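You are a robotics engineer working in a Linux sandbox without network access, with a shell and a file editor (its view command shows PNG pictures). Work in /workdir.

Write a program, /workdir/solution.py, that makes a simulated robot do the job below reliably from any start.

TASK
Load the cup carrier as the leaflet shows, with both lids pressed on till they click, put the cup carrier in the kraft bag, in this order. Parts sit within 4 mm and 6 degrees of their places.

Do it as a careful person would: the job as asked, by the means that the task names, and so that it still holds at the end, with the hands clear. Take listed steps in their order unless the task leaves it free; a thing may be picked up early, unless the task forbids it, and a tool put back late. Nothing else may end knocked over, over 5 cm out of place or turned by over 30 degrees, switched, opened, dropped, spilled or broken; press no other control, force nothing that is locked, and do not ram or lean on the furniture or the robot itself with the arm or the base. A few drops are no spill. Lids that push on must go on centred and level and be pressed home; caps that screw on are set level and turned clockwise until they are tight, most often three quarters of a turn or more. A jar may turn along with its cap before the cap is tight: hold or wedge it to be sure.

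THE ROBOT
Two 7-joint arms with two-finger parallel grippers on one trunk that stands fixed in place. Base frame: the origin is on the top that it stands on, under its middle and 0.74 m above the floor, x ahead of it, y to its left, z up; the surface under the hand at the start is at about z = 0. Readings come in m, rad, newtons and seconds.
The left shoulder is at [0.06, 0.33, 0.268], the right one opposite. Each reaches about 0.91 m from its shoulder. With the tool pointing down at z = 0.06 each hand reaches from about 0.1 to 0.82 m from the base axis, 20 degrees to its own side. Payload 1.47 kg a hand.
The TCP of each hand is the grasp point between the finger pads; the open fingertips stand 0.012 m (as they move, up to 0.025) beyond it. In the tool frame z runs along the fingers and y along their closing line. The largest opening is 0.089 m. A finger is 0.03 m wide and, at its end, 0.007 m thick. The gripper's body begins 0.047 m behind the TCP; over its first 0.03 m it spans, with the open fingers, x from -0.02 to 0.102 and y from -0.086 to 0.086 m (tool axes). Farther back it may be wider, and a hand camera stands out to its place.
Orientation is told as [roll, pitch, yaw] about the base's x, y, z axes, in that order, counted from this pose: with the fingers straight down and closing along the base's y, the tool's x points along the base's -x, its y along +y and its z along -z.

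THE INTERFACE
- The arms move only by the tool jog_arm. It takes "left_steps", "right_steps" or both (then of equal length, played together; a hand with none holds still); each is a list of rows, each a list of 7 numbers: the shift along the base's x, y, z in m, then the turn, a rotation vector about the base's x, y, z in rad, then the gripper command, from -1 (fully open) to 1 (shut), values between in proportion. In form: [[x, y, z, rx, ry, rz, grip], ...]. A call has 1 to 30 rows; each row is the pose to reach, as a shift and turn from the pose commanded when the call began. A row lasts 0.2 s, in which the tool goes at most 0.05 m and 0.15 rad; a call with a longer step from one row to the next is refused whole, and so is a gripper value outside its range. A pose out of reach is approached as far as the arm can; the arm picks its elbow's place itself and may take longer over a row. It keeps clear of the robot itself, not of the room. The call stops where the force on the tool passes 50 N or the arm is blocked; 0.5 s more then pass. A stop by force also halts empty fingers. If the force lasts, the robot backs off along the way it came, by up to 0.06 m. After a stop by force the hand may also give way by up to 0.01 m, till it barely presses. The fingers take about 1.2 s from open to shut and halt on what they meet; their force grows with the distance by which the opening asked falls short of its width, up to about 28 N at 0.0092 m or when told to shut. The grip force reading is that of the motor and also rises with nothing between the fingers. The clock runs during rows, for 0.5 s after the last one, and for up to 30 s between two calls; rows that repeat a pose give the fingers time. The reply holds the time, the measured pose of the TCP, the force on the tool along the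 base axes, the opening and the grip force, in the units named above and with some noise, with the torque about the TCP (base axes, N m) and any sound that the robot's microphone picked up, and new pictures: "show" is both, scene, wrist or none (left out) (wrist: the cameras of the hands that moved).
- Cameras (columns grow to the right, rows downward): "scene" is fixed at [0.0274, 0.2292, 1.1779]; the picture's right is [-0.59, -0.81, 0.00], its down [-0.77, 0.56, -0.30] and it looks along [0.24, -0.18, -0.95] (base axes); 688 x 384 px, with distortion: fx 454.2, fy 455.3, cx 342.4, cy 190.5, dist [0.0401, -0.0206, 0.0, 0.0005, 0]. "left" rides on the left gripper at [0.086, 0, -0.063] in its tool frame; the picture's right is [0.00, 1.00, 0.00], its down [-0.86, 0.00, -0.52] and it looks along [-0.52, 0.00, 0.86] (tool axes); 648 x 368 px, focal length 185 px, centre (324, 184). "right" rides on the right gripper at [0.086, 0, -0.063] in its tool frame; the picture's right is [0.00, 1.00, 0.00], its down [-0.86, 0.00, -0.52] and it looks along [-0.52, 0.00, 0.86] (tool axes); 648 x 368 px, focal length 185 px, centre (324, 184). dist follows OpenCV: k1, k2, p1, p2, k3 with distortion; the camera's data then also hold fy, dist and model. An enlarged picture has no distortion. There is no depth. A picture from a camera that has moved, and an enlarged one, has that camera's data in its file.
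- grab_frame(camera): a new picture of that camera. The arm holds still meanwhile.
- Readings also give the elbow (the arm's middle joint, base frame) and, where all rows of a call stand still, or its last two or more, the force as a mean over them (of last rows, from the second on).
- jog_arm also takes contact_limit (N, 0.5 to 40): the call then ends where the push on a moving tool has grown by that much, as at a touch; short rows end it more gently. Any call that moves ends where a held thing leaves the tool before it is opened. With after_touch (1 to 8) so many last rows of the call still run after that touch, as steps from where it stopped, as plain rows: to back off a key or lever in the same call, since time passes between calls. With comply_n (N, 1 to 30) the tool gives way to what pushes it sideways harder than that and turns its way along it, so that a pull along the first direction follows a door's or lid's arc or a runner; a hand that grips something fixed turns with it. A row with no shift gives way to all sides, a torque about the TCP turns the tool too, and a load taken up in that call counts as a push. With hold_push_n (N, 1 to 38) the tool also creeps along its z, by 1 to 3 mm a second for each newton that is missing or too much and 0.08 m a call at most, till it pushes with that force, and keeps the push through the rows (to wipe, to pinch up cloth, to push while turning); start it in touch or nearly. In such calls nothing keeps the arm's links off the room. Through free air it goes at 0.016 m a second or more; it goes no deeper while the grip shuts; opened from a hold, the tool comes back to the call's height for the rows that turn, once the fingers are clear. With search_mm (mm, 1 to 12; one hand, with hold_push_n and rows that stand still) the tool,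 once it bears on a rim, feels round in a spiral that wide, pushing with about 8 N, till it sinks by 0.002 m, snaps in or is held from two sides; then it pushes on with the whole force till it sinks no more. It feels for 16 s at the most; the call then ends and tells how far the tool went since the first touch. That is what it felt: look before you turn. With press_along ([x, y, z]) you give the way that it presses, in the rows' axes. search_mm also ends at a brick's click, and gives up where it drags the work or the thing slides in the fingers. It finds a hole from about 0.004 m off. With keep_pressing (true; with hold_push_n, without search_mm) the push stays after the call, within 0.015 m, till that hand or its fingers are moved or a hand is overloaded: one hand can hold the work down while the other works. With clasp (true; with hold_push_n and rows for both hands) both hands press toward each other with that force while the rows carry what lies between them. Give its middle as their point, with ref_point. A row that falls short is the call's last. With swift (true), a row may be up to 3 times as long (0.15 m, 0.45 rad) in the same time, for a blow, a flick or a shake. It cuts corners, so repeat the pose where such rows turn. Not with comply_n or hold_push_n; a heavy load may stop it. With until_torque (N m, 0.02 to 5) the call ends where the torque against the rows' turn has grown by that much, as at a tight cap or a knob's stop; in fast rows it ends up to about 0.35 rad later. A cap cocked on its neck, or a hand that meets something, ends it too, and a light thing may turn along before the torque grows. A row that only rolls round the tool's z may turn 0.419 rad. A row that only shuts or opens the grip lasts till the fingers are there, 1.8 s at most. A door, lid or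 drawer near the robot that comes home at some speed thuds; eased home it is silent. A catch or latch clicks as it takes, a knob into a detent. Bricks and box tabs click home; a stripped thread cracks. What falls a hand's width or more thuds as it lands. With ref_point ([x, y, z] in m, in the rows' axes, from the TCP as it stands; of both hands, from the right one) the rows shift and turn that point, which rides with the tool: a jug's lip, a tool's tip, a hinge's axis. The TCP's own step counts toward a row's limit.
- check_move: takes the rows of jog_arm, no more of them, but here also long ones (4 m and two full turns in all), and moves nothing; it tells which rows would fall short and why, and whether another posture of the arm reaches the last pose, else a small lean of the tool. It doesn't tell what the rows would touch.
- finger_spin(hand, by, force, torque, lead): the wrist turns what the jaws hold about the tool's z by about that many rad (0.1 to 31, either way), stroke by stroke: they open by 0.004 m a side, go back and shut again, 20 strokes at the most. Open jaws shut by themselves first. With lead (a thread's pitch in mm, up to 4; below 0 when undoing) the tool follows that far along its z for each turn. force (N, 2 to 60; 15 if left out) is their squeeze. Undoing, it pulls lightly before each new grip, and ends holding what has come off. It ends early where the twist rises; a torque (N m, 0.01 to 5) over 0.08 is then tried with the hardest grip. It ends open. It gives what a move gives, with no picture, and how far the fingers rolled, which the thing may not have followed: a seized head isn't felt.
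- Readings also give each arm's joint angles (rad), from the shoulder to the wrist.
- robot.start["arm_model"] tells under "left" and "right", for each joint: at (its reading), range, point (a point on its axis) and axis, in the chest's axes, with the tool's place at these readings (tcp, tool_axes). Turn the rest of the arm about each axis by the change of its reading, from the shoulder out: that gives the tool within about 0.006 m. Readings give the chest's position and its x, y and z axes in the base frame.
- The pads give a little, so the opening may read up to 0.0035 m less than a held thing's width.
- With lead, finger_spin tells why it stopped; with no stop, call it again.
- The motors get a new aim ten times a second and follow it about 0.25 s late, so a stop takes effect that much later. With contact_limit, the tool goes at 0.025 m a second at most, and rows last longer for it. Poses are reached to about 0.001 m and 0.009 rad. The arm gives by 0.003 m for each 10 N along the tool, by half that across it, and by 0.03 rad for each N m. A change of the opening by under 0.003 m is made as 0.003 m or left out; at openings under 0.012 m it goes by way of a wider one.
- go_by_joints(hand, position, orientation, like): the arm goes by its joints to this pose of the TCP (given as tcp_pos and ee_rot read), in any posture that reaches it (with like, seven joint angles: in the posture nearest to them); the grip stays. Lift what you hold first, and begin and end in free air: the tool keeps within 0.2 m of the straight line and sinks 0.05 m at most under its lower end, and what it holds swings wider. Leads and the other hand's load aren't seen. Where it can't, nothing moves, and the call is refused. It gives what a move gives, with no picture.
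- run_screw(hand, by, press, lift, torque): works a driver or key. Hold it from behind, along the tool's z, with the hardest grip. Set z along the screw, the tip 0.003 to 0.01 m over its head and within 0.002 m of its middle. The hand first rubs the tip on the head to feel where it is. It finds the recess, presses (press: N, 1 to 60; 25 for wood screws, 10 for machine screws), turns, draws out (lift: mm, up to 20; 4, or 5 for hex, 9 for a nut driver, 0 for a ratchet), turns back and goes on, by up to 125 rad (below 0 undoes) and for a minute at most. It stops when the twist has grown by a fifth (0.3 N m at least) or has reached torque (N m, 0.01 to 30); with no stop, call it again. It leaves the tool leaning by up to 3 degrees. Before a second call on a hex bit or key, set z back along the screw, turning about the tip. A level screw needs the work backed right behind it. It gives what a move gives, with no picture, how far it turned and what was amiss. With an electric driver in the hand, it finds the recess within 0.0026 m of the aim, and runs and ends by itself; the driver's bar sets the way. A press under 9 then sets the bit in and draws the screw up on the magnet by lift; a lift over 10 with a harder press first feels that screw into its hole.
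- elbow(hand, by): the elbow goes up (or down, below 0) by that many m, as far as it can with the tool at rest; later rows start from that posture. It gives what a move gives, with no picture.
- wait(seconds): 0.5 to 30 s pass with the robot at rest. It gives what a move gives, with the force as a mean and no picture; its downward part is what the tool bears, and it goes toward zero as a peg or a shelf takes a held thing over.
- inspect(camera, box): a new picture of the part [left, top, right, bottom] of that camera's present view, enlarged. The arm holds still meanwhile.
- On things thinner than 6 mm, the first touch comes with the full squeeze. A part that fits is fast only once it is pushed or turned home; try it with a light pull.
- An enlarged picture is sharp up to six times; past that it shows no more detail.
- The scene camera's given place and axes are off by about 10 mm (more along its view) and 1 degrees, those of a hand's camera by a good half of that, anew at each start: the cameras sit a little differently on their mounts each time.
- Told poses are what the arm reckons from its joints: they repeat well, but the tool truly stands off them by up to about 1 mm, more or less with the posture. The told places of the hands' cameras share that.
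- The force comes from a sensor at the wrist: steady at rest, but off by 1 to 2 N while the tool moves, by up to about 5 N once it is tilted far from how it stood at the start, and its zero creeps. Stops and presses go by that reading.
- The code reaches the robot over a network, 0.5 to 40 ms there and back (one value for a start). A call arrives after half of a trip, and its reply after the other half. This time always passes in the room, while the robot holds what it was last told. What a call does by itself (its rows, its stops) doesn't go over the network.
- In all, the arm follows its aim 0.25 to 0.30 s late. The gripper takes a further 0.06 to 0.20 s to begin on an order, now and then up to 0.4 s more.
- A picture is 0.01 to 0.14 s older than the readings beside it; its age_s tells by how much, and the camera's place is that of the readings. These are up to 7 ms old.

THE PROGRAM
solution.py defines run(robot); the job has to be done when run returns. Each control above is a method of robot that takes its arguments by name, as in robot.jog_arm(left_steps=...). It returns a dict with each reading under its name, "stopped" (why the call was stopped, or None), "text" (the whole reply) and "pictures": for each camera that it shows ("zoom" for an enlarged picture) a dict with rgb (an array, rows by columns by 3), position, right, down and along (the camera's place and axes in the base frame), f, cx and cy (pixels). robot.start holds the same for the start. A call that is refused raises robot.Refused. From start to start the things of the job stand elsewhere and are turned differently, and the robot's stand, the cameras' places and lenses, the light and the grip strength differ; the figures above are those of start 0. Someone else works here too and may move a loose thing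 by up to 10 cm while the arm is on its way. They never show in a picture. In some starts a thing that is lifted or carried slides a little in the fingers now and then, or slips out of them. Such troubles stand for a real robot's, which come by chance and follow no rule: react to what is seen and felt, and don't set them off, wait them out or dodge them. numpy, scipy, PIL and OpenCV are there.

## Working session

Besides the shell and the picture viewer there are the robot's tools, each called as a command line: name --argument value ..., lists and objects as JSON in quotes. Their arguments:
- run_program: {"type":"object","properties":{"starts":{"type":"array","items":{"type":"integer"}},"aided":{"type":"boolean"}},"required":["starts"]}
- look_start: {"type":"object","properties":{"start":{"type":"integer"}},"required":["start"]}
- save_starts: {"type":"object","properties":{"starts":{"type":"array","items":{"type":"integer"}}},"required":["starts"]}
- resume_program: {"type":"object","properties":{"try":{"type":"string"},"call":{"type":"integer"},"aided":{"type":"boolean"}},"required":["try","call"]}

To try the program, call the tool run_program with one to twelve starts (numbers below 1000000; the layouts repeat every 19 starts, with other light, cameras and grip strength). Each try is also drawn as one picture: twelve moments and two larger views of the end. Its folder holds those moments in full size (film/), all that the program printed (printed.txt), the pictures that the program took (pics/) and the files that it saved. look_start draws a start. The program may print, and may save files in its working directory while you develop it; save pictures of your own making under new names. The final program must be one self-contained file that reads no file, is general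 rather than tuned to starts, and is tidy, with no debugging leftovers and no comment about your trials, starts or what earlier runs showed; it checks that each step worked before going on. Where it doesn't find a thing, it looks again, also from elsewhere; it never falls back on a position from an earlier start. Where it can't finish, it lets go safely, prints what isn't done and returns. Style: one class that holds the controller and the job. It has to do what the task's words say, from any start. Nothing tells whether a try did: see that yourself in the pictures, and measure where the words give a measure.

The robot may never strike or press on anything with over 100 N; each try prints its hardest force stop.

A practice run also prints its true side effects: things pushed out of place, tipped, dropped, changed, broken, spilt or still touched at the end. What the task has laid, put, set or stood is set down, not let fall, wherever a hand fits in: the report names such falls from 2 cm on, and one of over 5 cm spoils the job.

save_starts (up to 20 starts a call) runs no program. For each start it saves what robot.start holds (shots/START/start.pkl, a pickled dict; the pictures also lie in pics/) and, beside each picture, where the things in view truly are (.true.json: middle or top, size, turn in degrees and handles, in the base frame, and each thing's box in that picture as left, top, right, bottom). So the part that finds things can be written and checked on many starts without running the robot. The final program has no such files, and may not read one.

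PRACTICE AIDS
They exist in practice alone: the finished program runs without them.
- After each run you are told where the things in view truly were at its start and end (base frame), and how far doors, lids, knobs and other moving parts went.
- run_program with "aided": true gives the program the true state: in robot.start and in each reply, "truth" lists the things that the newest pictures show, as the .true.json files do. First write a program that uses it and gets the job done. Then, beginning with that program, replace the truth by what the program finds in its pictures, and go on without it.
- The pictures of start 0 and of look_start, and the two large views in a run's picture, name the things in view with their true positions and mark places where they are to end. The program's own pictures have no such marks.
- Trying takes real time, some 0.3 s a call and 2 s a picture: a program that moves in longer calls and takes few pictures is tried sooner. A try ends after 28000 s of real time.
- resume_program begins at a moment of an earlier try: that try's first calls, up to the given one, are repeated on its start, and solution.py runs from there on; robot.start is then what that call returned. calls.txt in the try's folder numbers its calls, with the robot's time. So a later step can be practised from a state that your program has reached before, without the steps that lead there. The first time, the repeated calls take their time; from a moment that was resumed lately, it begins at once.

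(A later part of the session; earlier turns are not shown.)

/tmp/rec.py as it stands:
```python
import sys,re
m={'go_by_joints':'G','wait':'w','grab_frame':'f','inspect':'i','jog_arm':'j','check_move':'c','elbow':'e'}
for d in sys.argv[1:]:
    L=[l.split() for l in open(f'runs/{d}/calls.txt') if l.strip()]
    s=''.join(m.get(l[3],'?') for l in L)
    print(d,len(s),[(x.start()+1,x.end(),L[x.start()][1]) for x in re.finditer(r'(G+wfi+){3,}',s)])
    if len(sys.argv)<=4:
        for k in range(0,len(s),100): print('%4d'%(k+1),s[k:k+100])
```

View /tmp/m.png

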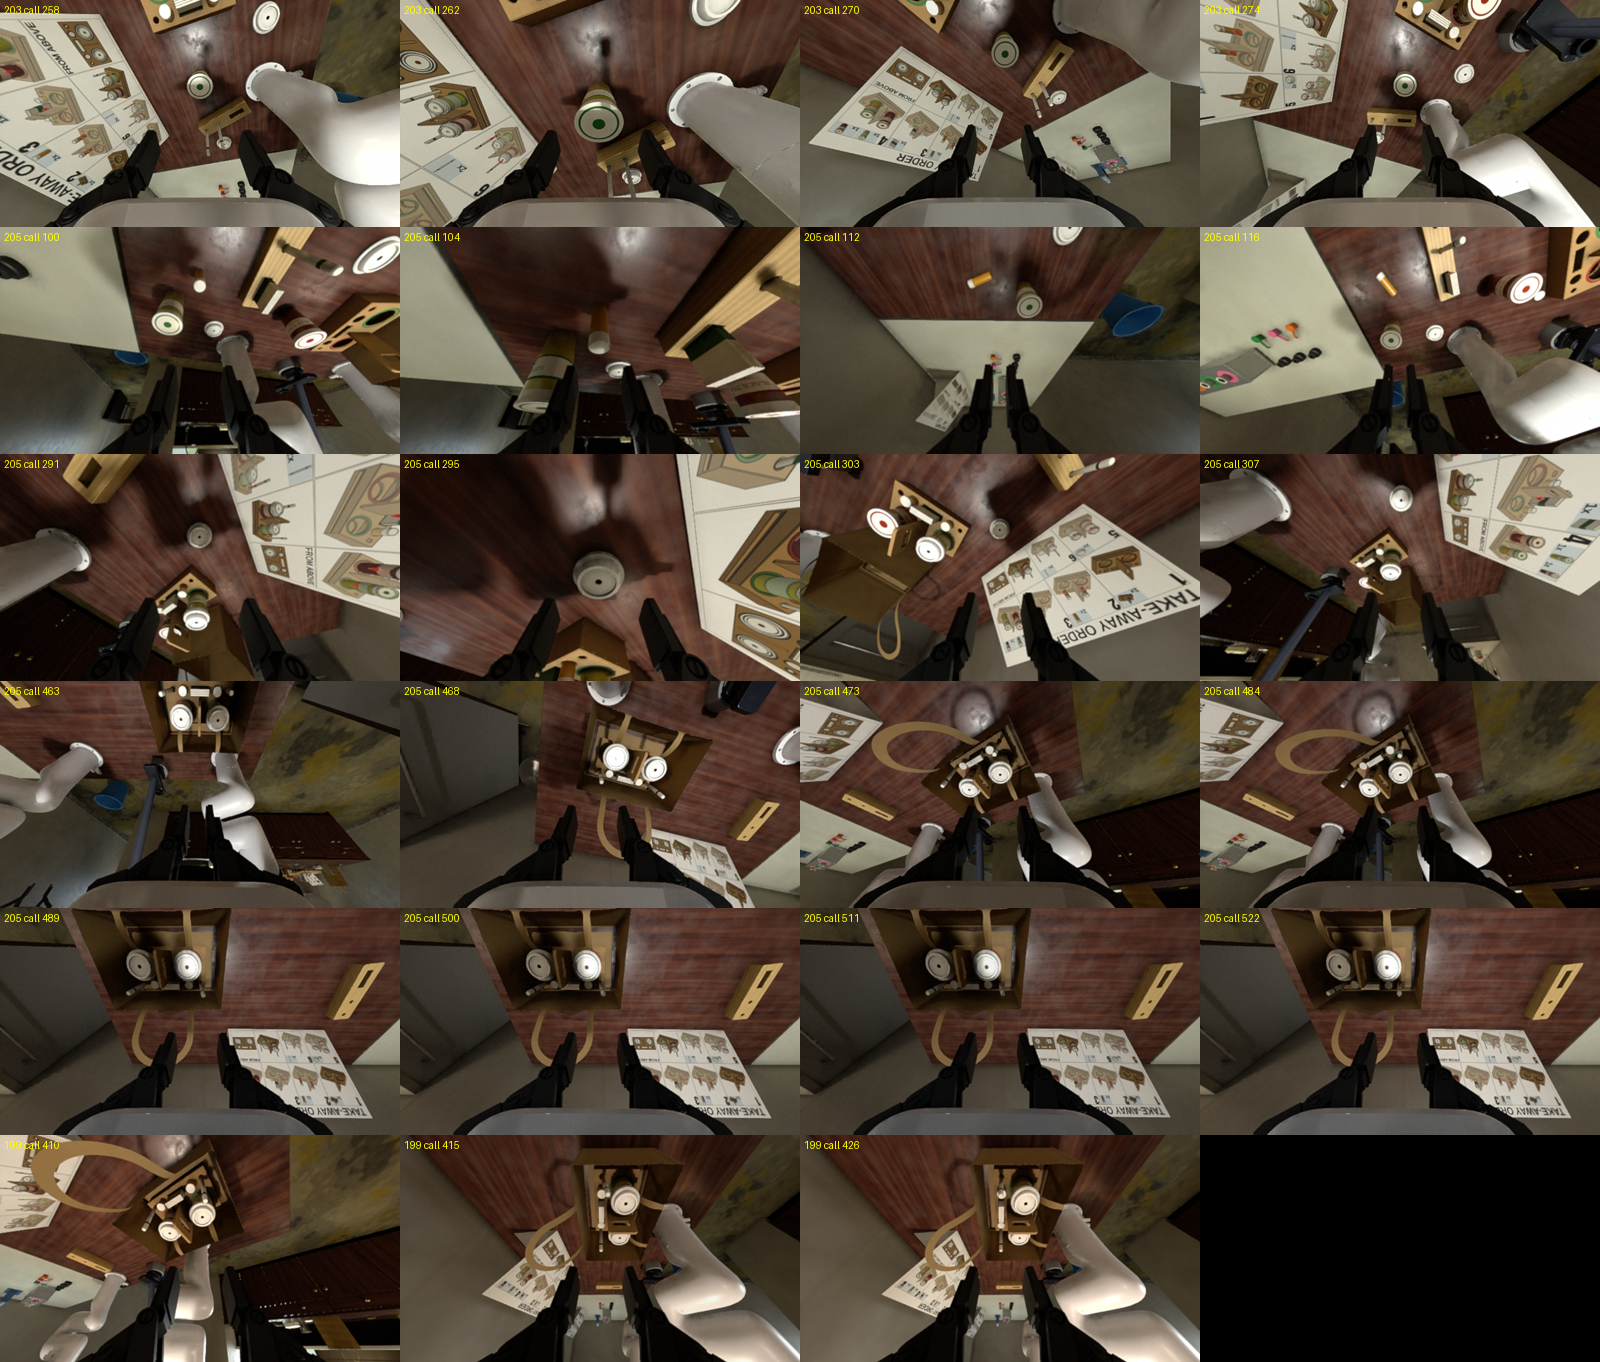

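```bash
cd /workdir && sed -n 1545,1885p solution.py
```

```text
        score = self.fit(thing, views, 0.003, GRIPPED, axes)
        for enough, widest in ((0.7, 0.3), (0.33, 1.2)):
            if score < enough:
                turns = [turn for turn in np.union1d(TWISTS, -TWISTS) if abs(turn) < widest]
                starts = [(3 * slide + 6 * abs(aside) + 0.15 * abs(turn) + 0.08 * bool(slide or aside or turn),
                           pose(aside * np.cross(axes[:, 1], Z) - slide * Z) @ about(pinch, axes[:, 1] * turn) @ before)
                          for slide, aside, turn in product(SLIDES, LAYERS.get(thing.kind, [0]), turns)]
                score = self.fit_from(thing, starts, views, 0.003, GRIPPED, axes)
        if score > 0.22:
            self.way.tool = inv(thing.frame) @ view.tool
        self.check_grip()

    def approach(self, hand, way, station):
        """Bring a hand, opened for a hold, above a station; tells whether it got there."""
        self.use(hand)
        self.grip(hand, way.spread)
        self.hover = self.tool_at(hand, station.above)[0, 2, 3]
        return self.travel(hand, station.above)

    def pinch(self, thing, way):
        """Go the last stretch to a thing and shut the fingers on it; tells whether they hold it."""
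        hand = self.working
        if not self.reach(hand, steadied(thing.frame, way.point) @ way.tool):
            return False
        gripped = self.grip(hand, max(way.width - 0.011, 0))
        if abs(gripped - way.width) > 0.0045:
            self.grip(hand, way.spread)
            return False
        grasp = inv(self.tool(hand)) @ thing.frame
        point = moved(grasp, way.point)
        grasp = pose(-Y * point[1]) @ about(point, np.cross(grasp[:3, :3] @ way.tool[:3, 1], Y)) @ grasp
        self.way = SimpleNamespace(tool=inv(grasp), point=way.point, width=way.width, cost=0, gripped=gripped,
                                   origin=Thing(thing.kind, thing.place, thing.base))
        self.held, thing.base = thing, None
        return True

    def take(self, plan):
        """Pick a thing up as planned; tells whether it is in hand."""
        thing, hand, way = plan.thing, plan.hand, plan.way
        if thing.kind != "carrier":
            thing.frame = thing.frame @ inv(steadied(thing.frame, way.point)) @ plan.pick.tool @ inv(way.tool)
        if not self.approach(hand, way, plan.pick):
            return False
        self.watch(thing)
        if not self.glide(hand, pose(Z * 0.04) @ steadied(thing.frame, way.point) @ way.tool, 0.02):
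            return False
        self.watch(thing)
        if not self.pinch(thing, way):
            return False
        if thing.kind == "carrier":
            # Its weight is taken up slowly, or it would swing and tip the straws.
            self.glide(hand, pose(Z * 0.006) @ self.tool(hand), 0.001)
        self.rise()
        return True

    def hand_over(self):
        """Pass the held lid, which was upside down, to the other hand in free air; the empty hand is parked."""
        lid, way, giver, taker = self.held, HOLDS["lid"][0], self.working, OTHER[self.working]
        quarter = ROUND[6 * SIDE[giver]]

        def level_with(hand, tool):
            postures, good = self.solve(hand, tool, [LEVEL])
            return good[0] and self.travel(hand, postures[0])

        if not level_with(giver, pose(MEETING, X * SIDE[giver] * np.pi / 2) @ quarter @ self.way.tool):
            return
        self.measure_grasp(self.look())
        self.held, self.working, lid.frame = None, taker, lid.frame @ quarter
        self.grip(taker, way.spread)
        far, near = (lid.frame @ pose(Z * gap) @ way.tool for gap in (0.12, 0.04))
        there = level_with(taker, far) and self.glide(taker, near, 0.02)
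        seen = there and self.fit(lid, [self.close_up(self.look(), lid.points)], 0.005, PROPPED) > SURE
        empty = giver if seen and self.pinch(lid, way) else taker
        self.held = None
        self.grip(empty, OPEN)
        self.glide(empty, self.tool(empty) @ pose(-Z * 0.1), 0.02)
        self.use(OTHER[empty])
        self.held = lid
        self.check_grip()

    def felt(self):
        """The force and the torque on the working hand at rest."""
        self.call("wait", seconds=0.5)
        return np.array([self.reply[self.working + name] for name in ("_contact_force", "_ft_torque")])

    def lower(self, tool):
        """Let the held thing down until it bears on something; tells whether that is about at this tool pose.

        A slide in the fingers feels like a touch, so a touch higher up has to come twice.
        """
        for _ in range(2):
            self.reach(self.working, pose(-Z * 0.0025) @ tool)
            if self.tool(self.working)[2, 3] - tool[2, 3] < 0.012:
                return True
        return False

    def insert(self, tool):
        """Lower the held thing into its hole, trying to each side where it meets the rim; tells whether it went in."""
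        for aside in NUDGES:
            self.glide(self.working, pose(aside + Z * APPROACH[self.held.kind]) @ tool, 0.01)
            if self.lower(pose(aside) @ tool):
                return True
            if abs(self.held.frame[2, 3] - PLATE) > 0.006:
                break
        return False

    def ease_on(self, seat):
        """Ease the held lid over the rim of its cup; tells whether it has sunk in, as a centred one does for a few mm.

        Where it seems not to, it may have slid in the fingers. Else the torque tells on which side it has caught.
        """
        hand, lid, aim, first = self.working, self.held, seat.frame, self.tool(self.working)

        def height():
            return lid.frame[2, 3] + 0.03 * lean(inv(aim) @ lid.frame)

        for _ in range(6):
            tool = aim @ self.way.tool
            if norm(turn_between(first, tool)) > 0.1:
                break
            self.reach(hand, pose(Z * 0.003) @ tool)
            if self.reply["stopped"]:
                break
            self.glide(hand, pose(Z * 0.003) @ tool, 0.01)
            free = self.felt()
            self.glide(hand, pose(-Z * 0.0045) @ tool, 0.0015)
            force, torque = self.felt() - free
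            if height() > aim[2, 3] - SUNK:
                self.measure_grasp(self.look())
            if height() < aim[2, 3] - SUNK or self.clicked:
                return True
            caught = self.tool(hand)[:3, 3] + np.cross(force, torque) / max(force @ force, 1) - lid.frame[:3, 3]
            aim[:3, 3] = *(lid.frame[:2, 3] + 0.0015 * unit(caught[:2])), max(aim[2, 3], height())
            self.jog(hand, [(0, 0, 0.008, 0, 0, 0)])
        return self.clicked

    def press_on(self, seat):
        """Press the held lid on its cup, harder if need be, and take the force off again; tells whether it clicked."""
        hand, free, self.clicked = self.working, self.felt(), False
        if not self.ease_on(seat):
            return False
        for force in (22, 28, 34):
            if not self.clicked and (self.tool(hand) @ inv(self.way.tool))[2, 3] > seat.frame[2, 3] - 0.012:
                self.jog(hand, np.zeros((6, 6)), hold_push_n=force, press_along=[0, 0, -1])
        self.jog(hand, [(0, 0, GIVE * (self.felt() - free)[0, 2], 0, 0, 0)])
        return self.clicked

    def put(self, plan):
        """Set the held thing into its seat as planned and let go; tells whether it went in."""
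        thing, hand, base = plan.thing, plan.hand, plan.seat.base
        seat = Thing(thing.kind, plan.seat.place, base)
        seat.frame = plan.place.tool @ inv(plan.way.tool)
        if not self.travel(hand, plan.place.above):
            return False
        self.hover = self.tool(hand)[2, 3]
        for shift in [] if seat.entry is None else seat.entry[1:3]:
            if not self.glide(hand, pose(shift) @ plan.place.tool, 0.01):
                return False
        over, points = pose(Z * (APPROACH[thing.kind] if base else 0.03)), SKINS[thing.kind]
        for _ in range(4):
            self.measure_grasp(self.watch(base) if base else self.look())
            tool = seat.frame @ self.way.tool
            if norm(turn_between(plan.place.tool, tool)) > 0.1 or not self.glide(hand, over @ tool, 0.02):
                return False
            if np.abs(moved(thing.frame, points) - moved(over @ seat.frame, points)).max() < 0.003:
                break
        pressed = thing.kind == "lid" and bool(base)
        if not (self.press_on(seat) if pressed else self.insert(tool) if seat.socketed else self.lower(tool)):
            return False
        self.check_grip()
        self.grip(hand, self.way.width + RELEASE)
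        self.held, thing.base, thing.place = None, base, seat.place @ pose(-Z * 0.005 * pressed)
        self.rise()
        self.watch(thing)
        return True

    def straighten(self, straw):
        """Look closely at a straw in its hole; tells whether it stands upright.

        If not, the fingers close loosely round it and ease it back on its foot. Gripped, it would drag the carrier.
        """
        seat = min(self.seats(straw), key=lambda seat: norm(seat.place[:3, 3] - straw.place[:3, 3]))
        leaning, straw.place = straw.place, seat.place
        plan = self.best_pick(straw, ROUND[np.abs(ROUND[:, :2, 1] @ leaning[:2, 2]) > 0.95 * lean(leaning) - 0.002])
        if not (plan and self.approach(plan.hand, plan.way, plan.pick)):
            return False
        if self.locate(straw, [self.close_up(self.look_round(straw), seat.points, 30)], 0.004) < SURE + 0.1:
            straw.place = seat.place
            return False
        if lean(straw.frame) < 0.04:
            return True
        hand, tool = plan.hand, plan.pick.tool
        along = unit(straw.frame[:2, 2]) @ tool[:2, 1]
        if abs(along) > 0.8 and self.glide(hand, pose(Z * 0.04) @ tool, 0.02) and self.reach(hand, tool):
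            self.grip(hand, plan.way.width + 0.004)
            self.glide(hand, tool @ pose(-0.004 * along * Y), 0.001)
            self.grip(hand, plan.way.spread)
        self.rise()
        return False

    def push(self, thing):
        """Push a thing that no hand can grip to where it has more room and raise Missing; return if there is no way."""
        plan = not thing.base and self.plan_push(thing)
        if plan:
            hand, tool = plan.hand, plan.station.tool
            self.failures.append((hand, tool))
            if self.approach(hand, plan.way, plan.station) and self.glide(hand, pose(Z * 0.08) @ tool, 0.02):
                self.watch(thing)
                if self.reach(hand, tool):
                    self.glide(hand, pose(plan.stroke) @ tool, 0.005, contact_limit=12)
                    self.glide(hand, pose(-0.01 * unit(plan.stroke)) @ self.tool(hand), 0.005)
                    thing.frame = pose(plan.shift) @ thing.frame
            raise Missing(thing)

    def let_go(self):
        """Stand whatever is held on a free spot, or else let it straight down, and draw the hand back."""
        with suppress(Missing):
            plan = self.held and self.plan_shift(self.held, self.grips(self.held))
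            if plan:
                self.put(plan)
        with suppress(Missing):
            if self.held:
                self.lower(pose(-Z * self.held.points[:, 2].min()) @ self.tool(self.working))
                self.grip(self.working, self.way.width + RELEASE)
                self.held = None
        self.rise()

    # ------------------------------------------------------------------------------ the job

    def seats(self, thing):
        """The free places where a thing may end."""
        if thing.kind == "carrier":
            return [Thing(thing.kind, BAG_SEAT, self.all("bag")[0])]
        if thing.kind == "lid":
            seats = [Thing(thing.kind, pose(Z * 0.115), cup) for cup in self.all("cup")]
        else:
            seats = [Thing(thing.kind, pose(seat), self.all("carrier")[0]) for seat in SEATS[thing.kind]]
        if thing.kind == "cup":
            return [seats[thing.colour == "green"]]
        others = [other for other in self.things if other is not thing]
        return [seat for seat in seats
                if not any(other.base is seat.base and spacing(other.place, seat.place) < 0.01 for other in others)]

    def seated(self, thing):
        """Whether a thing is in its place. A lid is given a cup for its base only once it has clicked."""
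        middle = Z * SKINS[thing.kind][:, 2].max() / 2
        leeway = 0.025 if thing.kind == "carrier" else 0.01
        return any(thing.base is seat.base and lean(thing.place) < 0.15
                   and norm(moved(thing.place, middle) - moved(seat.place, middle)) < leeway
                   for seat in self.seats(thing))

    def undone(self):
        parts = [thing for kind in ORDER for thing in sorted(self.all(kind), key=lambda thing: thing.colour != "red")]
        return [part for part in parts if not self.seated(part)]

    def advance(self, part):
        """Do the next move toward seating a part."""
        thing = self.held or part
        overturned = thing.kind == "lid" and (self.way.tool[2, 2] > 0 if self.held else thing.frame[2, 2] < 0)
        plan = (self.held or self.best_pick(thing)) if overturned else self.next_move(part)
        if not plan:
            if not self.held:
                self.push(part)
            raise Unfinished(f"no hand can bring a {part.kind} to its place")
        if not (self.held or self.take(plan)):
            self.give_up(plan.hand, plan.pick, plan.thing)
        if overturned:
            self.hand_over()
        elif not self.put(plan):
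            self.give_up(plan.hand, plan.place, plan.seat.base)

    def give_up(self, hand, station, target):
        """Note a station that failed and raise Missing; every other time its target is to be looked for again."""
        self.failures.append((hand, station.tool))
        raise Missing(target) if target and len(self.failures) % 2 == 0 else Missing()

    def recover(self, part, missing):
        """Draw back and look for the things that were not where they had been."""
        for _ in range(16):
            try:
                self.rise()
                if not missing:
                    return
                thing = missing.pop(0)
                if thing.kind == "bag" and self.holds("carrier"):
                    self.let_go()
                before, needed = thing.frame, thing is part or thing.kind in ("carrier", "bag")
                if not self.find_again(thing):
                    if needed and not thing.base:
                        raise Unfinished(f"a {thing.kind} is nowhere to be seen")
                    print(f"A {thing.kind} is not seen where it was left.")
                if norm(thing.frame[:3, 3] - before[:3, 3]) < 0.01:
                    self.vouched.append(thing)
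            except Missing as more:
                missing = list(dict.fromkeys([*more.args, *missing]))

    def attempt(self, step, part):
        """Do a step for a part and give what it tells, or recover where it is upset."""
        try:
            return step(part)
        except Missing as missing:
            self.recover(part, list(missing.args))
        except self.robot.Refused:
            self.recover(part, [])
        return False

    def straighten_straws(self):
        """Tells whether both straws were seen upright, at once or after some tries."""
        upright = [any(self.attempt(self.straighten, straw) for _ in range(12) if self.seated(straw))
                   for straw in self.all("straw")]
        return all(upright)

    def pack(self):
        self.survey()
        while self.undone():
            part = self.undone()[0]
            if not self.tries[part]:
                self.vouched, self.failures = [], []
            self.tries[part] += 1
            if self.tries[part] > 14:
                raise Unfinished(f"a {part.kind} does not go into its place")
            if part.kind == "carrier" and not self.held:
                # Once the carrier is in hand, it hides the bag.
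                self.recover(part, self.all("bag"))
            self.attempt(self.advance, part)
            if self.seated(part) and not self.held and all(other.kind == "carrier" for other in self.undone()):
                if not self.straighten_straws() and not self.undone():
                    print("A straw was not seen to stand upright in its hole.")

    def work(self):
        try:
            self.pack()
        except (Unfinished, self.robot.Refused) as reason:
            self.let_go()
            left = [part.kind for part in self.undone()] if self.ground else ORDER
            print(f"Stopped, since {reason}. Not in place: {', '.join(left)}.")
        self.park(self.working)


def run(robot):
    Packer(robot).work()
```

run_program --starts '[209,210,211,212,213,214,215,216,217]'

```text
start 209: the program ran to its end; ended at 635 s after 447 calls; force stops 0; side effects: none; picture: runs/100_start209/film.png
truly, at the start (base frame, m): cup carrier middle [0.266, -0.155, 0.089], turned -20.0 degrees; black tea cup middle [0.265, 0.016, 0.058], turned -67.0 degrees; syrup vial middle [0.437, 0.349, 0.035], turned 159.0 degrees; green tea cup middle [0.176, 0.115, 0.058], turned 2.0 degrees; syrup vial middle [0.171, 0.26, 0.035], turned -115.0 degrees; paper-wrapped straw middle [0.409, 0.272, 0.08], turned -74.0 degrees; paper-wrapped straw middle [0.361, 0.258, 0.08], turned -74.0 degrees; napkin bundle middle [0.289, 0.238, 0.05], turned -164.0 degrees; sip lid middle [0.406, 0.027, 0.01], turned -129.0 degrees; sip lid middle [0.007, 0.131, 0.01], turned -161.0 degrees; kraft bag middle [0.259, -0.41, 0.075]
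truly, at the end (base frame, m): cup carrier middle [0.268, -0.41, 0.089], turned -89.0 degrees; black tea cup middle [0.25, -0.358, 0.07], turned -6.0 degrees; syrup vial middle [0.306, -0.459, 0.047], turned 55.0 degrees; green tea cup middle [0.252, -0.463, 0.07], turned 3.0 degrees; syrup vial middle [0.306, -0.361, 0.047], turned -10.0 degrees; paper-wrapped straw middle [0.304, -0.33, 0.087], turned 61.0 degrees; paper-wrapped straw middle [0.306, -0.491, 0.087], turned 31.0 degrees; napkin bundle middle [0.306, -0.41, 0.057], turned -89.0 degrees; sip lid middle [0.252, -0.463, 0.132], turned 172.0 degrees; sip lid middle [0.25, -0.358, 0.132], turned 94.0 degrees; kraft bag middle [0.257, -0.411, 0.07]

start 210: the program ran to its end; ended at 611 s after 422 calls; force stops 0; side effects: none; picture: runs/100_start210/film.png
truly, at the start (base frame, m): cup carrier middle [0.315, -0.249, 0.089], turned -103.0 degrees; black tea cup middle [0.352, -0.048, 0.058], turned 69.0 degrees; syrup vial middle [0.094, 0.166, 0.035], turned -49.0 degrees; green tea cup middle [0.245, 0.286, 0.058], turned -59.0 degrees; syrup vial middle [0.365, 0.191, 0.035], turned -105.0 degrees; paper-wrapped straw middle [0.423, 0.115, 0.08], turned -84.0 degrees; paper-wrapped straw middle [0.373, 0.109, 0.08], turned -84.0 degrees; napkin bundle middle [0.299, 0.101, 0.05], turned -174.0 degrees; sip lid middle [0.075, -0.171, 0.01], turned 110.0 degrees; sip lid middle [0.24, -0.079, 0.01], turned 123.0 degrees; kraft bag middle [0.259, -0.51, 0.075]
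truly, at the end (base frame, m): cup carrier middle [0.267, -0.512, 0.089], turned -90.0 degrees; black tea cup middle [0.25, -0.461, 0.07], turned 23.0 degrees; syrup vial middle [0.303, -0.562, 0.047], turned 40.0 degrees; green tea cup middle [0.251, -0.564, 0.07], turned -179.0 degrees; syrup vial middle [0.305, -0.463, 0.047], turned -105.0 degrees; paper-wrapped straw middle [0.302, -0.593, 0.087], turned -1.0 degrees; paper-wrapped straw middle [0.304, -0.431, 0.087], turned -90.0 degrees; napkin bundle middle [0.305, -0.513, 0.057], turned 90.0 degrees; sip lid middle [0.251, -0.564, 0.132], turned 169.0 degrees; sip lid middle [0.25, -0.461, 0.132], turned 92.0 degrees; kraft bag middle [0.255, -0.508, 0.071]

start 211: the program ran to its end; ended at 825 s after 563 calls; force stops 0; side effects: none; picture: runs/100_start211/film.png
truly, at the start (base frame, m): cup carrier middle [0.355, 0.156, 0.089], turned 92.0 degrees; black tea cup middle [0.358, 0.468, 0.058], turned -86.0 degrees; syrup vial middle [0.149, 0.658, 0.035], turned 158.0 degrees; green tea cup middle [0.271, 0.47, 0.058], turned -2.0 degrees; syrup vial middle [0.083, 0.692, 0.035], turned 158.0 degrees; paper-wrapped straw middle [0.19, 0.447, 0.08], turned -117.0 degrees; paper-wrapped straw middle [0.145, 0.469, 0.08], turned -117.0 degrees; napkin bundle middle [0.078, 0.503, 0.05], turned 153.0 degrees; sip lid middle [0.236, 0.059, 0.01], turned -91.0 degrees; sip lid middle [0.146, 0.244, 0.01], turned 157.0 degrees; kraft bag middle [0.259, -0.11, 0.075]
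truly, at the end (base frame, m): cup carrier middle [0.268, -0.11, 0.089], turned -90.0 degrees; black tea cup middle [0.252, -0.058, 0.07], turned 48.0 degrees; syrup vial middle [0.305, -0.159, 0.047], turned -8.0 degrees; green tea cup middle [0.25, -0.162, 0.07], turned -170.0 degrees; syrup vial middle [0.305, -0.061, 0.047], turned 69.0 degrees; paper-wrapped straw middle [0.304, -0.031, 0.087], turned -61.0 degrees; paper-wrapped straw middle [0.304, -0.19, 0.087], turned -107.0 degrees; napkin bundle middle [0.305, -0.11, 0.057], turned 90.0 degrees; sip lid middle [0.25, -0.162, 0.132], turned 105.0 degrees; sip lid middle [0.252, -0.058, 0.132], turned 126.0 degrees; kraft bag middle [0.258, -0.11, 0.075]

start 212: the program ran to its end; ended at 705 s after 489 calls; force stops 0; side effects: none; picture: runs/100_start212/film.png
truly, at the start (base frame, m): cup carrier middle [0.237, 0.211, 0.089], turned 16.0 degrees; black tea cup middle [0.408, 0.359, 0.058], turned -55.0 degrees; syrup vial middle [0.078, 0.554, 0.035], turned 159.0 degrees; green tea cup middle [0.302, 0.668, 0.058], turned -52.0 degrees; syrup vial middle [0.129, 0.588, 0.035], turned 80.0 degrees; paper-wrapped straw middle [0.357, 0.529, 0.08], turned -59.0 degrees; paper-wrapped straw middle [0.314, 0.503, 0.08], turned -59.0 degrees; napkin bundle middle [0.25, 0.464, 0.05], turned -149.0 degrees; sip lid middle [0.177, 0.356, 0.01], turned -164.0 degrees; sip lid middle [0.078, 0.682, 0.01], turned 15.0 degrees; kraft bag middle [0.259, -0.11, 0.075]
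truly, at the end (base frame, m): cup carrier middle [0.269, -0.11, 0.089], turned -90.0 degrees; black tea cup middle [0.252, -0.057, 0.07], turned 125.0 degrees; syrup vial middle [0.307, -0.16, 0.047], turned -5.0 degrees; green tea cup middle [0.253, -0.162, 0.07], turned -112.0 degrees; syrup vial middle [0.305, -0.061, 0.047], turned 140.0 degrees; paper-wrapped straw middle [0.306, -0.03, 0.087], turned 31.0 degrees; paper-wrapped straw middle [0.306, -0.191, 0.087], turned -90.0 degrees; napkin bundle middle [0.307, -0.11, 0.057], turned 90.0 degrees; sip lid middle [0.253, -0.162, 0.132], turned 91.0 degrees; sip lid middle [0.252, -0.057, 0.132], turned -45.0 degrees; kraft bag middle [0.26, -0.109, 0.071]
truly, parts that move: light switch rocker turns from -7 (shut) to 7 (open) degrees: 7 at the start, 7 to 7 on the way, 7 at the end

start 213: the program ran to its end; ended at 667 s after 453 calls; force stops 0; side effects: none; picture: runs/100_start213/film.png
truly, at the start (base frame, m): cup carrier middle [0.37, -0.136, 0.089], turned 51.0 degrees; black tea cup middle [0.064, -0.073, 0.058], turned -42.0 degrees; syrup vial middle [0.12, 0.086, 0.035], turned 19.0 degrees; green tea cup middle [0.211, -0.102, 0.058], turned -24.0 degrees; syrup vial middle [0.24, 0.066, 0.035], turned -78.0 degrees; paper-wrapped straw middle [0.043, 0.172, 0.08], turned -60.0 degrees; paper-wrapped straw middle [0.0, 0.147, 0.08], turned -60.0 degrees; napkin bundle middle [-0.064, 0.109, 0.05], turned -150.0 degrees; sip lid middle [0.292, -0.006, 0.01], turned -129.0 degrees; sip lid middle [0.158, 0.19, 0.01], turned -42.0 degrees; kraft bag middle [0.473, -0.319, 0.075]; leaflet middle [0.415, 0.233, 0.133], turned -43.0 degrees
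truly, at the end (base frame, m): cup carrier middle [0.481, -0.313, 0.089], turned -45.0 degrees; black tea cup middle [0.431, -0.289, 0.07], turned 163.0 degrees; syrup vial middle [0.472, -0.253, 0.047], turned -131.0 degrees; green tea cup middle [0.507, -0.363, 0.07], turned -173.0 degrees; syrup vial middle [0.542, -0.322, 0.047], turned -33.0 degrees; paper-wrapped straw middle [0.45, -0.232, 0.087], turned -136.0 degrees; paper-wrapped straw middle [0.563, -0.345, 0.087], turned 91.0 degrees; napkin bundle middle [0.508, -0.287, 0.057], turned 135.0 degrees; sip lid middle [0.431, -0.289, 0.132], turned 67.0 degrees; sip lid middle [0.507, -0.363, 0.132], turned 63.0 degrees; kraft bag middle [0.471, -0.32, 0.075]

start 214: the program ran to its end; ended at 678 s after 475 calls; force stops 0; side effects: none; picture: runs/100_start214/film.png
truly, at the start (base frame, m): cup carrier middle [0.347, -0.093, 0.089], turned -12.0 degrees; black tea cup middle [0.41, 0.303, 0.058], turned -78.0 degrees; syrup vial middle [0.353, 0.426, 0.035], turned 5.0 degrees; green tea cup middle [0.205, 0.323, 0.058], turned -161.0 degrees; syrup vial middle [0.111, 0.11, 0.035], turned -77.0 degrees; paper-wrapped straw middle [0.315, 0.193, 0.08], turned -94.0 degrees; paper-wrapped straw middle [0.265, 0.196, 0.08], turned -94.0 degrees; napkin bundle middle [0.19, 0.202, 0.05], turned 176.0 degrees; sip lid middle [0.2, 0.069, 0.01], turned 85.0 degrees; sip lid middle [0.335, 0.081, 0.01], turned -120.0 degrees; kraft bag middle [0.259, -0.41, 0.075]
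truly, at the end (base frame, m): cup carrier middle [0.268, -0.411, 0.089], turned -90.0 degrees; black tea cup middle [0.25, -0.359, 0.07], turned 100.0 degrees; syrup vial middle [0.304, -0.362, 0.047], turned 64.0 degrees; green tea cup middle [0.251, -0.464, 0.07], turned 127.0 degrees; syrup vial middle [0.305, -0.46, 0.047], turned -122.0 degrees; paper-wrapped straw middle [0.304, -0.331, 0.087], turned 60.0 degrees; paper-wrapped straw middle [0.305, -0.491, 0.087], turned 60.0 degrees; napkin bundle middle [0.306, -0.411, 0.057], turned -90.0 degrees; sip lid middle [0.251, -0.464, 0.132], turned -34.0 degrees; sip lid middle [0.25, -0.359, 0.132], turned 134.0 degrees; kraft bag middle [0.26, -0.408, 0.07]

start 215: the program ran to its end; ended at 725 s after 488 calls; force stops 0; side effects: none; picture: runs/100_start215/film.png
truly, at the start (base frame, m): cup carrier middle [0.322, -0.068, 0.089], turned 141.0 degrees; black tea cup middle [0.285, 0.234, 0.058], turned -123.0 degrees; syrup vial middle [0.179, 0.235, 0.035], turned 143.0 degrees; green tea cup middle [0.388, 0.15, 0.058], turned -106.0 degrees; syrup vial middle [0.328, 0.444, 0.035], turned -121.0 degrees; paper-wrapped straw middle [0.33, 0.335, 0.08], turned -90.0 degrees; paper-wrapped straw middle [0.28, 0.335, 0.08], turned -90.0 degrees; napkin bundle middle [0.205, 0.335, 0.05], turned -180.0 degrees; sip lid middle [0.032, 0.184, 0.01], turned -131.0 degrees; sip lid middle [0.401, 0.264, 0.01], turned -3.0 degrees; kraft bag middle [0.259, -0.31, 0.075]
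truly, at the end (base frame, m): cup carrier middle [0.266, -0.31, 0.089], turned -90.0 degrees; black tea cup middle [0.248, -0.257, 0.07], turned 27.0 degrees; syrup vial middle [0.303, -0.261, 0.047], turned 8.0 degrees; green tea cup middle [0.25, -0.361, 0.07], turned -76.0 degrees; syrup vial middle [0.303, -0.359, 0.047], turned 149.0 degrees; paper-wrapped straw middle [0.304, -0.389, 0.087], turned 106.0 degrees; paper-wrapped straw middle [0.302, -0.23, 0.087], turned 150.0 degrees; napkin bundle middle [0.303, -0.308, 0.057], turned 90.0 degrees; sip lid middle [0.248, -0.257, 0.132], turned -85.0 degrees; sip lid middle [0.25, -0.361, 0.132], turned -22.0 degrees; kraft bag middle [0.256, -0.313, 0.075]

start 216: the program ran to its end; ended at 626 s after 437 calls; force stops 0; side effects: none; picture: runs/100_start216/film.png
truly, at the start (base frame, m): cup carrier middle [0.211, 0.048, 0.089], turned -129.0 degrees; black tea cup middle [0.367, 0.243, 0.058], turned 180.0 degrees; syrup vial middle [0.172, 0.554, 0.035], turned 86.0 degrees; green tea cup middle [0.335, 0.329, 0.058], turned 35.0 degrees; syrup vial middle [0.181, 0.488, 0.035], turned -119.0 degrees; paper-wrapped straw middle [0.384, 0.451, 0.08], turned -84.0 degrees; paper-wrapped straw middle [0.334, 0.445, 0.08], turned -84.0 degrees; napkin bundle middle [0.26, 0.437, 0.05], turned -174.0 degrees; sip lid middle [0.196, 0.258, 0.01], turned 57.0 degrees; sip lid middle [0.071, 0.512, 0.01], turned -144.0 degrees; kraft bag middle [0.259, -0.21, 0.075]
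truly, at the end (base frame, m): cup carrier middle [0.268, -0.209, 0.089], turned -90.0 degrees; black tea cup middle [0.252, -0.157, 0.07], turned 0.0 degrees; syrup vial middle [0.305, -0.258, 0.047], turned 101.0 degrees; green tea cup middle [0.252, -0.26, 0.07], turned -99.0 degrees; syrup vial middle [0.305, -0.16, 0.047], turned -161.0 degrees; paper-wrapped straw middle [0.305, -0.288, 0.087], turned -60.0 degrees; paper-wrapped straw middle [0.304, -0.128, 0.087], turned -31.0 degrees; napkin bundle middle [0.304, -0.209, 0.057], turned 90.0 degrees; sip lid middle [0.252, -0.157, 0.132], turned 167.0 degrees; sip lid middle [0.252, -0.26, 0.132], turned 50.0 degrees; kraft bag middle [0.256, -0.211, 0.075]

start 217: the program ran to its end; ended at 645 s after 469 calls; force stops 0; side effects: none; picture: runs/100_start217/film.png
truly, at the start (base frame, m): cup carrier middle [0.325, -0.205, 0.089], turned -54.0 degrees; black tea cup middle [0.21, 0.291, 0.058], turned 32.0 degrees; syrup vial middle [0.416, 0.217, 0.035], turned 80.0 degrees; green tea cup middle [0.306, -0.016, 0.058], turned 8.0 degrees; syrup vial middle [0.415, 0.124, 0.035], turned 33.0 degrees; paper-wrapped straw middle [0.272, 0.17, 0.08], turned -102.0 degrees; paper-wrapped straw middle [0.223, 0.181, 0.08], turned -102.0 degrees; napkin bundle middle [0.15, 0.197, 0.05], turned 168.0 degrees; sip lid middle [0.164, -0.001, 0.01], turned 160.0 degrees; sip lid middle [0.29, 0.079, 0.01], turned -62.0 degrees; kraft bag middle [0.259, -0.46, 0.075]
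truly, at the end (base frame, m): cup carrier middle [0.267, -0.46, 0.089], turned -90.0 degrees; black tea cup middle [0.249, -0.408, 0.07], turned 150.0 degrees; syrup vial middle [0.304, -0.41, 0.047], turned -160.0 degrees; green tea cup middle [0.249, -0.512, 0.07], turned -125.0 degrees; syrup vial middle [0.305, -0.509, 0.047], turned 33.0 degrees; paper-wrapped straw middle [0.304, -0.539, 0.087], turned 165.0 degrees; paper-wrapped straw middle [0.304, -0.379, 0.087], turned -75.0 degrees; napkin bundle middle [0.304, -0.46, 0.057], turned -89.0 degrees; sip lid middle [0.249, -0.512, 0.132], turned 114.0 degrees; sip lid middle [0.249, -0.408, 0.132], turned 148.0 degrees; kraft bag middle [0.256, -0.462, 0.075]
```

```bash
cd /workdir && grep -n '#' solution.py | grep -v -- '-----' | cut -c1-170; grep -nE 'print\(|open\(|truth|pickle|imwrite|\.save|np\.load|sleep' solution.py; grep -nE '^class |^def run' solution.py; python -m pyflakes solution.py 2>&1 | head
```

```text
150:# Capsules of the left arm with all joints at zero, from its shoulder: (joints before it, from, to, radius).
219:# The near handle leans over the opening and the far one outward: a hand that gets under either hooks it.
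222:# Eased upright by the carrier, the near handle is stiff from above.
226:# Until the wall has been seen, the arms stay inside the nearest places where it could stand.
239:# The lengths of the things that look the same from both ends.
293:# The leaflet: the order of the parts and their seats in the carrier, the red cup's first.
301:# The point of a straw about which it tips in its hole.
304:# The carrier comes down between the bag's handles and eases the near one aside, its straws turned away from it.
307:# Where a lid that has landed upside down passes from hand to hand, and a posture near that of either arm there.
316:# An edge point has a place, a tangent, a direction in which its mix of colours (tone) rises, a
317:# direction from which it can be seen (none for the flank of a round body) and a weight for the
318:# opposite contrast, which an outline can have. Round things are drawn with their x toward the eye.
391:# The first list of each kind holds the edges that the search looks for, the second those that only sharpen the fit.
453:# How a thing that has fallen may have come to rest, other than standing on the table: (flat, propped up).
466:# The turns, in degrees, after which the things that are not round look the same again.
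468:# The grooves between the napkins look like their edges, so a fit of them may be a layer off.
470:# From how far down and how far turned between the fingers a fit of a held thing may begin.
472:# How freely a fit may shift a thing along x, y and z and turn it about them; in the fingers, those of the tool.
868:        # A thin thing could pass between the points of the hand, so its own points are tried as well.
887:        # The fingers come as close to what a lying thing rests on as the thing's own underside.
1309:        # The bag gives way to what falls against it, and a thing that is propped up may have one end in a hole.
1447:            # The close-up shows too little of it, and earlier ones were finer than the whole view.
1451:            # Its height is known, so a seeming change of height is the camera's error along the line of sight.
1595:            # Its weight is taken up slowly, or it would swing and tip the straws.
1867:                # Once the carrier is in hand, it hides the bag.
1835:                    print(f"A {thing.kind} is not seen where it was left.")
1872:                    print("A straw was not seen to stand upright in its hole.")
1880:            print(f"Stopped, since {reason}. Not in place: {', '.join(left)}.")
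483:class Thing:
528:class View:
541:class Missing(Exception):
545:class Unfinished(Exception):
549:class Packer:
1884:def run(robot):
python3.13: No module named pyflakes
```

```bash
cd /workdir && for s in 209 210 211 212 213 214 215 216 217; do echo "== $s: $(wc -c < runs/100_start$s/printed.txt) bytes printed"; cat runs/100_start$s/printed.txt; done; python /tmp/rec.py $(cd runs; ls -d 100_*); python /tmp/rec.py 100_start211 100_start212 100_start214;  python /tmp/rec.py 100_start215 100_start217 100_start209; python /tmp/rec.py 100_start213 100_start216 100_start210
python - <<'E'
src=open('/tmp/chk099.py').read()
head,rest=src.split('D={',1); tail=rest.split('\n}\n',1)[1]
D='''D={
209:((.268,-.41,-89),(.25,-.358),(.252,-.463),[(.306,-.459),(.306,-.361)],[(.304,-.33),(.306,-.491)],(.306,-.41,-89),[(.252,-.463),(.25,-.358)]),
210:((.267,-.512,-90),(.25,-.461),(.251,-.564),[(.303,-.562),(.305,-.463)],[(.302,-.593),(.304,-.431)],(.305,-.513,90),[(.251,-.564),(.25,-.461)]),
211:((.268,-.11,-90),(.252,-.058),(.25,-.162),[(.305,-.159),(.305,-.061)],[(.304,-.031),(.304,-.19)],(.305,-.11,90),[(.25,-.162),(.252,-.058)]),
212:((.269,-.11,-90),(.252,-.057),(.253,-.162),[(.307,-.16),(.305,-.061)],[(.306,-.03),(.306,-.191)],(.307,-.11,90),[(.253,-.162),(.252,-.057)]),
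213:((.481,-.313,-45),(.431,-.289),(.507,-.363),[(.472,-.253),(.542,-.322)],[(.45,-.232),(.563,-.345)],(.508,-.287,135),[(.431,-.289),(.507,-.363)]),
214:((.268,-.411,-90),(.25,-.359),(.251,-.464),[(.304,-.362),(.305,-.46)],[(.304,-.331),(.305,-.491)],(.306,-.411,-90),[(.251,-.464),(.25,-.359)]),
215:((.266,-.31,-90),(.248,-.257),(.25,-.361),[(.303,-.261),(.303,-.359)],[(.304,-.389),(.302,-.23)],(.303,-.308,90),[(.248,-.257),(.25,-.361)]),
216:((.268,-.209,-90),(.252,-.157),(.252,-.26),[(.305,-.258),(.305,-.16)],[(.305,-.288),(.304,-.128)],(.304,-.209,90),[(.252,-.157),(.252,-.26)]),
217:((.267,-.46,-90),(.249,-.408),(.249,-.512),[(.304,-.41),(.305,-.509)],[(.304,-.539),(.304,-.379)],(.304,-.46,-89),[(.249,-.512),(.249,-.408)]),
}
'''
exec(head+D+tail)
E
```

```text
== 209: 0 bytes printed
== 210: 0 bytes printed
== 211: 0 bytes printed
== 212: 0 bytes printed
== 213: 0 bytes printed
== 214: 0 bytes printed
== 215: 0 bytes printed
== 216: 0 bytes printed
== 217: 0 bytes printed
100_start209 447 [(232, 251, '319.2'), (380, 407, '516.9')]
100_start210 422 [(359, 382, '507.6')]
100_start211 563 [(155, 174, '223.2'), (416, 442, '567.7'), (471, 490, '671.5')]
100_start212 489 [(366, 392, '500.9'), (418, 437, '584.4')]
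100_start213 453 [(374, 397, '538.5')]
100_start214 475 [(209, 228, '299.9'), (299, 319, '414.1'), (408, 435, '558.4')]
100_start215 488 [(257, 276, '390.6'), (406, 432, '593.7')]
100_start216 437 [(354, 381, '484.4')]
100_start217 469 [(186, 205, '268.9'), (265, 285, '360.7'), (406, 429, '542.2')]
100_start211 563 [(155, 174, '223.2'), (416, 442, '567.7'), (471, 490, '671.5')]
   1 GGwfGwfGwfGwfGwfGwfGwfGwfGwfGwfGGGGwfGwfGwfGwfGwfGwfGwfGwfGwfGwfGwfGwfGwfGwfGwfGwfGwfGwfGwfGwfjGwfij
 101 wfijjjGwfiijjjjjwfijGwfijwfijjjGGwfiijjjjjwfijGwfijwfjGwfiGwfiGwfiGwfiGwfijGwfijwfijjjGGGwfiijjjjjwf
 201 ijGwfijwfijjjGGwfiijjjjjwfijGwfijwfijjjGwfiijjjjjwfijGwfijwfijjjGwfiijwjjwjwwfijjjwjwwfijjjwjwjwjjjw
 301 fijGwfijwfijjjjjjwfijjjjwfijGwfijwfijjjGwfiijwjjwjwjwjjjwfijGwfijwfijjjGwfiijjjjjwfijGwfijwfijjjGwfi
 401 ijjjjjwfijGwfijGwfiGGGGwfiGwfiGwfiGwfiGwfijjGwfijwfijjjjjjjjwfijjjjwfiGwfiGwfiGwfiGwfiGwfijjGwfijwfi
 501 jjjjjjjjwfijjjjwfijGwfijGwfijjjjjjjGwfijGwfijGwfijjjjjjjGwfiGGG
100_start212 489 [(366, 392, '500.9'), (418, 437, '584.4')]
   1 GGwfGwfGwfGwfGwfGwfGwfGwfGwfGwfGGGGwfGwfGwfGwfGwfGwfGwfGwfGwfGwfGwfGwfGwfGwfGwfGwfGwfGwfGwfGwfjGwfij
 101 wfijjjGwfiijjjjjwfijGwfijwfijjjGwfiijjjjjwfijGwfijwfijjjjjwfijjjjwfijGwfijwfijjjGwfiijjjjjwfijGwfijw
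 201 fijjjGwfiijjjjjwfijGwfijwfijjjGwfiijjjjjwfijGwfijwfijjjGwfiijwjjwjwjwjjjwfijGGwfijwfijjjGGwfiijwjjwj
 301 wjwjjjwfijGwfijwfijjjGwfiijjjjjwfijGwfijwfijjjGwfiijjjjjwfijGwfijGwfiGGGGwfiGwfiGwfiGwfiGwfijjGwfijw
 401 fijjjjjwfijjjjwfiGwfiGwfiGwfiGwfiGwfijjGwfijwfijjjjjjjjwfijjjjwfijGwfijGwfijjjjjjjGwfiGGG
100_start214 475 [(209, 228, '299.9'), (299, 319, '414.1'), (408, 435, '558.4')]
   1 GGGwfGwfGwfGwfGwfGwfGwfGwfGwfGwfGGGGGwfGwfGwfGwfGwfGwfGwfGwfGwfGwfGwfGwfGwfGwfGwfGwfGwfGwfGwfGwfjGGw
 101 fijwfijjjGwfiijjjjjwfijGwfijwfijjjGwfiijjjjjwfijGwfijwfijjjGGwfiijjjjjwfijGwfijwfijjjGGwfiijjjjjwfij
 201 GwfijwfjGwfiGwfiGwfiGwfiGwfijGwfijwfijjjGwfiijjjjjwfijGwfijwfijjjGwfiijwjjwjwjjwjjjwfijGwfijwfijjjGG
 301 wfiGwfiGwfiGwfiGwfijGwfijwfijjjGwfiijwjjwjwjwjjjwfijGwfijwfijjjGwfiijjjjjwfijGwfijwfijjjGwfiijjjjjwf
 401 ijGwfijGwfiGGGGGwfiGwfiGwfiGwfiGwfijjGwfijwfijjjjjjjjwfijjjjwfijGwfijGwfiGG
100_start215 488 [(257, 276, '390.6'), (406, 432, '593.7')]
   1 GGGwfGwfGwfGwfGwfGwfGwfGwfGwfGwfGGGGGwfGwfGwfGwfGwfGwfGwfGwfGwfGwfGwfGwfGwfGwfGwfGwfGwfGwfGwfGwfjGwf
 101 ijwfijjjGwfiijjjjjwfijGwfijwfijjjjjwfijjjjwfijGwfijwfijjjGwfiijjjjjwfijGwfijwfijjjGGwfiijjjjjwfijGwf
 201 ijwfijjjGGwfiijjjjjwfijGwfijwfijjjGwfiijjjjjwfijGwfijwfjGwfiGwfiGwfiGwfiGwfijGwfijwfijjjGwfiijwjjwjw
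 301 jwjjjwfiGGGjGGGwfijwfijjjGwfiijwjjwjwjwjjjwfiGGGjGGwfijwfijjjGwfiijjjjjwfijGwfijwfijjjGwfiijjjjjwfij
 401 GwfijGwfiGGGGwfiGwfiGwfiGwfiGwfijjGwfijwfijjjjjjjjwfijjjjwfijGwfijGwfijGwfijjjjjjjGwfiGG
100_start217 469 [(186, 205, '268.9'), (265, 285, '360.7'), (406, 429, '542.2')]
   1 GGGwfGwfGwfGwfGwfGwfGwfGwfGwfGwfGGGGGwfGwfGwfGwfGwfGwfGwfGwfGwfGwfGwfGwfGwfGwfGwfGwfGwfGwfGwfGwfjGwf
 101 ijwfijjjGwfiijjjjjwfijGwfijwfijjjGwfiijjjjjwfijGwfijwfijjjGGwfiijjjjjwfijGwfijwfijjjjGwfiGwfiGwfiGwf
 201 iGwfijGwfijwfijjjGwfiijjjjjwfijGwfijwfijjjGwfiijjjjjwfijGwfijwfjGGGGGGwfiGwfiGwfiGwfijGwfijwfijjjGwf
 301 iijwjjwjwjwjjjwfijGwfijwfijjjGwfiijwjjwjwjwjjjwfijGwfijwfijjjGwfiijjjjjwfijGwfijwfijjjGwfiijjjjjwfij
 401 GwfijGwfiGwfiGwfiGwfiGwfiGwfijjGwfijwfijjjjjjjjwfijjjjwfijGwfijGwfiGG
100_start209 447 [(232, 251, '319.2'), (380, 407, '516.9')]
   1 GGGwfGwfGwfGwfGwfGwfGwfGwfGwfGwfGGGGGwfGwfGwfGwfGwfGwfGwfGwfGwfGwfGwfGwfGwfGwfGwfGwfGwfGwfGwfGwfjGwf
 101 ijwfijjjGwfiijjjjjwfijGwfijwfijjjGwfiijjjjjwfijGwfijwfijjjGGwfiijjjjjwfijGwfijwfijjjGwfiijjjjjwfijGw
 201 fijwfijjjGwfiijjjjjwfijGwfijwfjGwfiGwfiGwfiGwfiGwfijGwfijwfijjjGwfiijwjjwjwjwjjjwfiGGGjGGGwfijwfijjj
 301 GwfiijwjjwjwjwjjjwfiGGjGGwfijwfijjjGwfiijjjjjwfijGwfijwfijjjGwfiijjjjjwfijGwfijGwfiGGGGGwfiGwfiGwfiG
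 401 wfiGwfijjGwfijwfijjjjjjjjwfijjjjwfijGwfijGwfiGG
100_start213 453 [(374, 397, '538.5')]
   1 GGGwfGwfGwfGwfGwfGwfGwfGwfGwfGwfGGGGGwfGwfGwfGwfGwfGwfGwfGwfGwfGwfjGwfijwfijjjGwfiijjjjjwfijGwfijwfi
 101 jjjGwfiijjjjjwfiGGGjGGGGGwfijwfijjjGGwfiijjjjjwfijGwfijwfijjjjjjwfijjjjwfijGwfijwfijjjGGwfiijjjjjwfi
 201 jGwfijwfijjjGwfiijjjjjwfijGwfijwfijjjGwfiijwjjwjwjwjjjwfijGwfijwfijjjGwfiijwjjwjwwfijjjwjwwfijjjwjww
 301 fijjjwjwjwjjjwfijGGwfijwfijjjGwfiijjjjjwfijGwfijwfijjjGwfiijjjjjwfijGwfijGwfiGwfiGwfiGwfiGwfiGwfijjG
 401 wfijwfijjjjjjjjwfijjjjwfijGwfijGwfijjjjjjjGwfijGwfiGG
100_start216 437 [(354, 381, '484.4')]
   1 GGwfGwfGwfGwfGwfGwfGwfGwfGwfGwfGGGGwfGwfGwfGwfGwfGwfGwfGwfGwfGwfGwfGwfGwfGwfGwfGwfGwfGwfGwfGwfjGwfij
 101 wfijjjGwfiijjjjjwfijGwfijwfijjjGGwfiijjjjjwfijGwfijwfijjjGwfiijjjjjwfijGwfijwfijjjGwfiijjjjjwfijGwfi
 201 jwfijjjGGwfiijjjjjwfijGGwfijwfijjjGGwfiijwjjwjwjwjjjwfiGGGjGGGGwfijwfijjjGwfiijwjjwjwjwjjjwfiGGGjGGw
 301 fijwfijjjGwfiijjjjjwfijGwfijwfijjjGwfiijjjjjwfijGwfijGwfiGGGGGwfiGwfiGwfiGwfiGwfijjGwfijwfijjjjjjjjw
 401 fijjjjwfijGwfijGwfijGwfijjjjjjjGwfiGG
100_start210 422 [(359, 382, '507.6')]
   1 GGGwfGwfGwfGwfGwfGwfGwfGwfGwfGwfGGGGwfGwfGwfGwfGwfGwfGwfGwfGwfGwfGwfGwfGwfGwfGwfGwfGwfGwfGwfGwfjGwfi
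 101 jwfijjjGwfiijjjjjwfiGGGjGGGGwfijwfijjjGwfiijjjjjwfijGwfijwfijjjGwfiijjjjjwfijGwfijwfijjjGwfiijjjjjwf
 201 ijGwfijwfijjjGGwfiijjjjjwfijGwfijwfijjjGwfiijwjjwjwjwjjjwfiGGjGGGwfijwfijjjGGwfiijwjjwjwjwjjjwfijGwf
 301 ijwfijjjGwfiijjjjjwfiGGGjGGGGwfijwfijjjGwfiijjjjjwfijGwfijGwfiGwfiGwfiGwfiGwfiGwfijjGwfijwfijjjjjjjj
 401 wfijjjjwfijGwfijGwfiGG
209 [0.9 1.3 1.3 2.9 1.5 1.7 2.1 0.  0. ] max 2.9 napkin turn 0
210 [0.7 1.6 1.  2.  1.4 1.4 2.2 0.  0. ] max 2.2 napkin turn 0
211 [1.6 0.7 1.  1.  1.  0.  1.  0.  0. ] max 1.6 napkin turn 0
212 [1.6 1.6 2.2 0.  1.  1.4 2.  0.  0. ] max 2.2 napkin turn 0
213 [1.2 2.3 0.2 0.9 1.  0.9 1.6 0.  0. ] max 2.3 napkin turn 0
214 [0.7 1.6 0.  1.  0.  1.  2.  0.  0. ] max 2.0 napkin turn 0
215 [1.6 1.6 1.  1.  2.2 0.  2.2 0.  0. ] max 2.2 napkin turn 0
216 [1.6 1.6 1.  1.  1.4 1.  0.  0.  0. ] max 1.6 napkin turn 0
217 [0.7 0.7 1.4 2.  1.4 1.4 1.  0.  0. ] max 2.0 napkin turn 1
```

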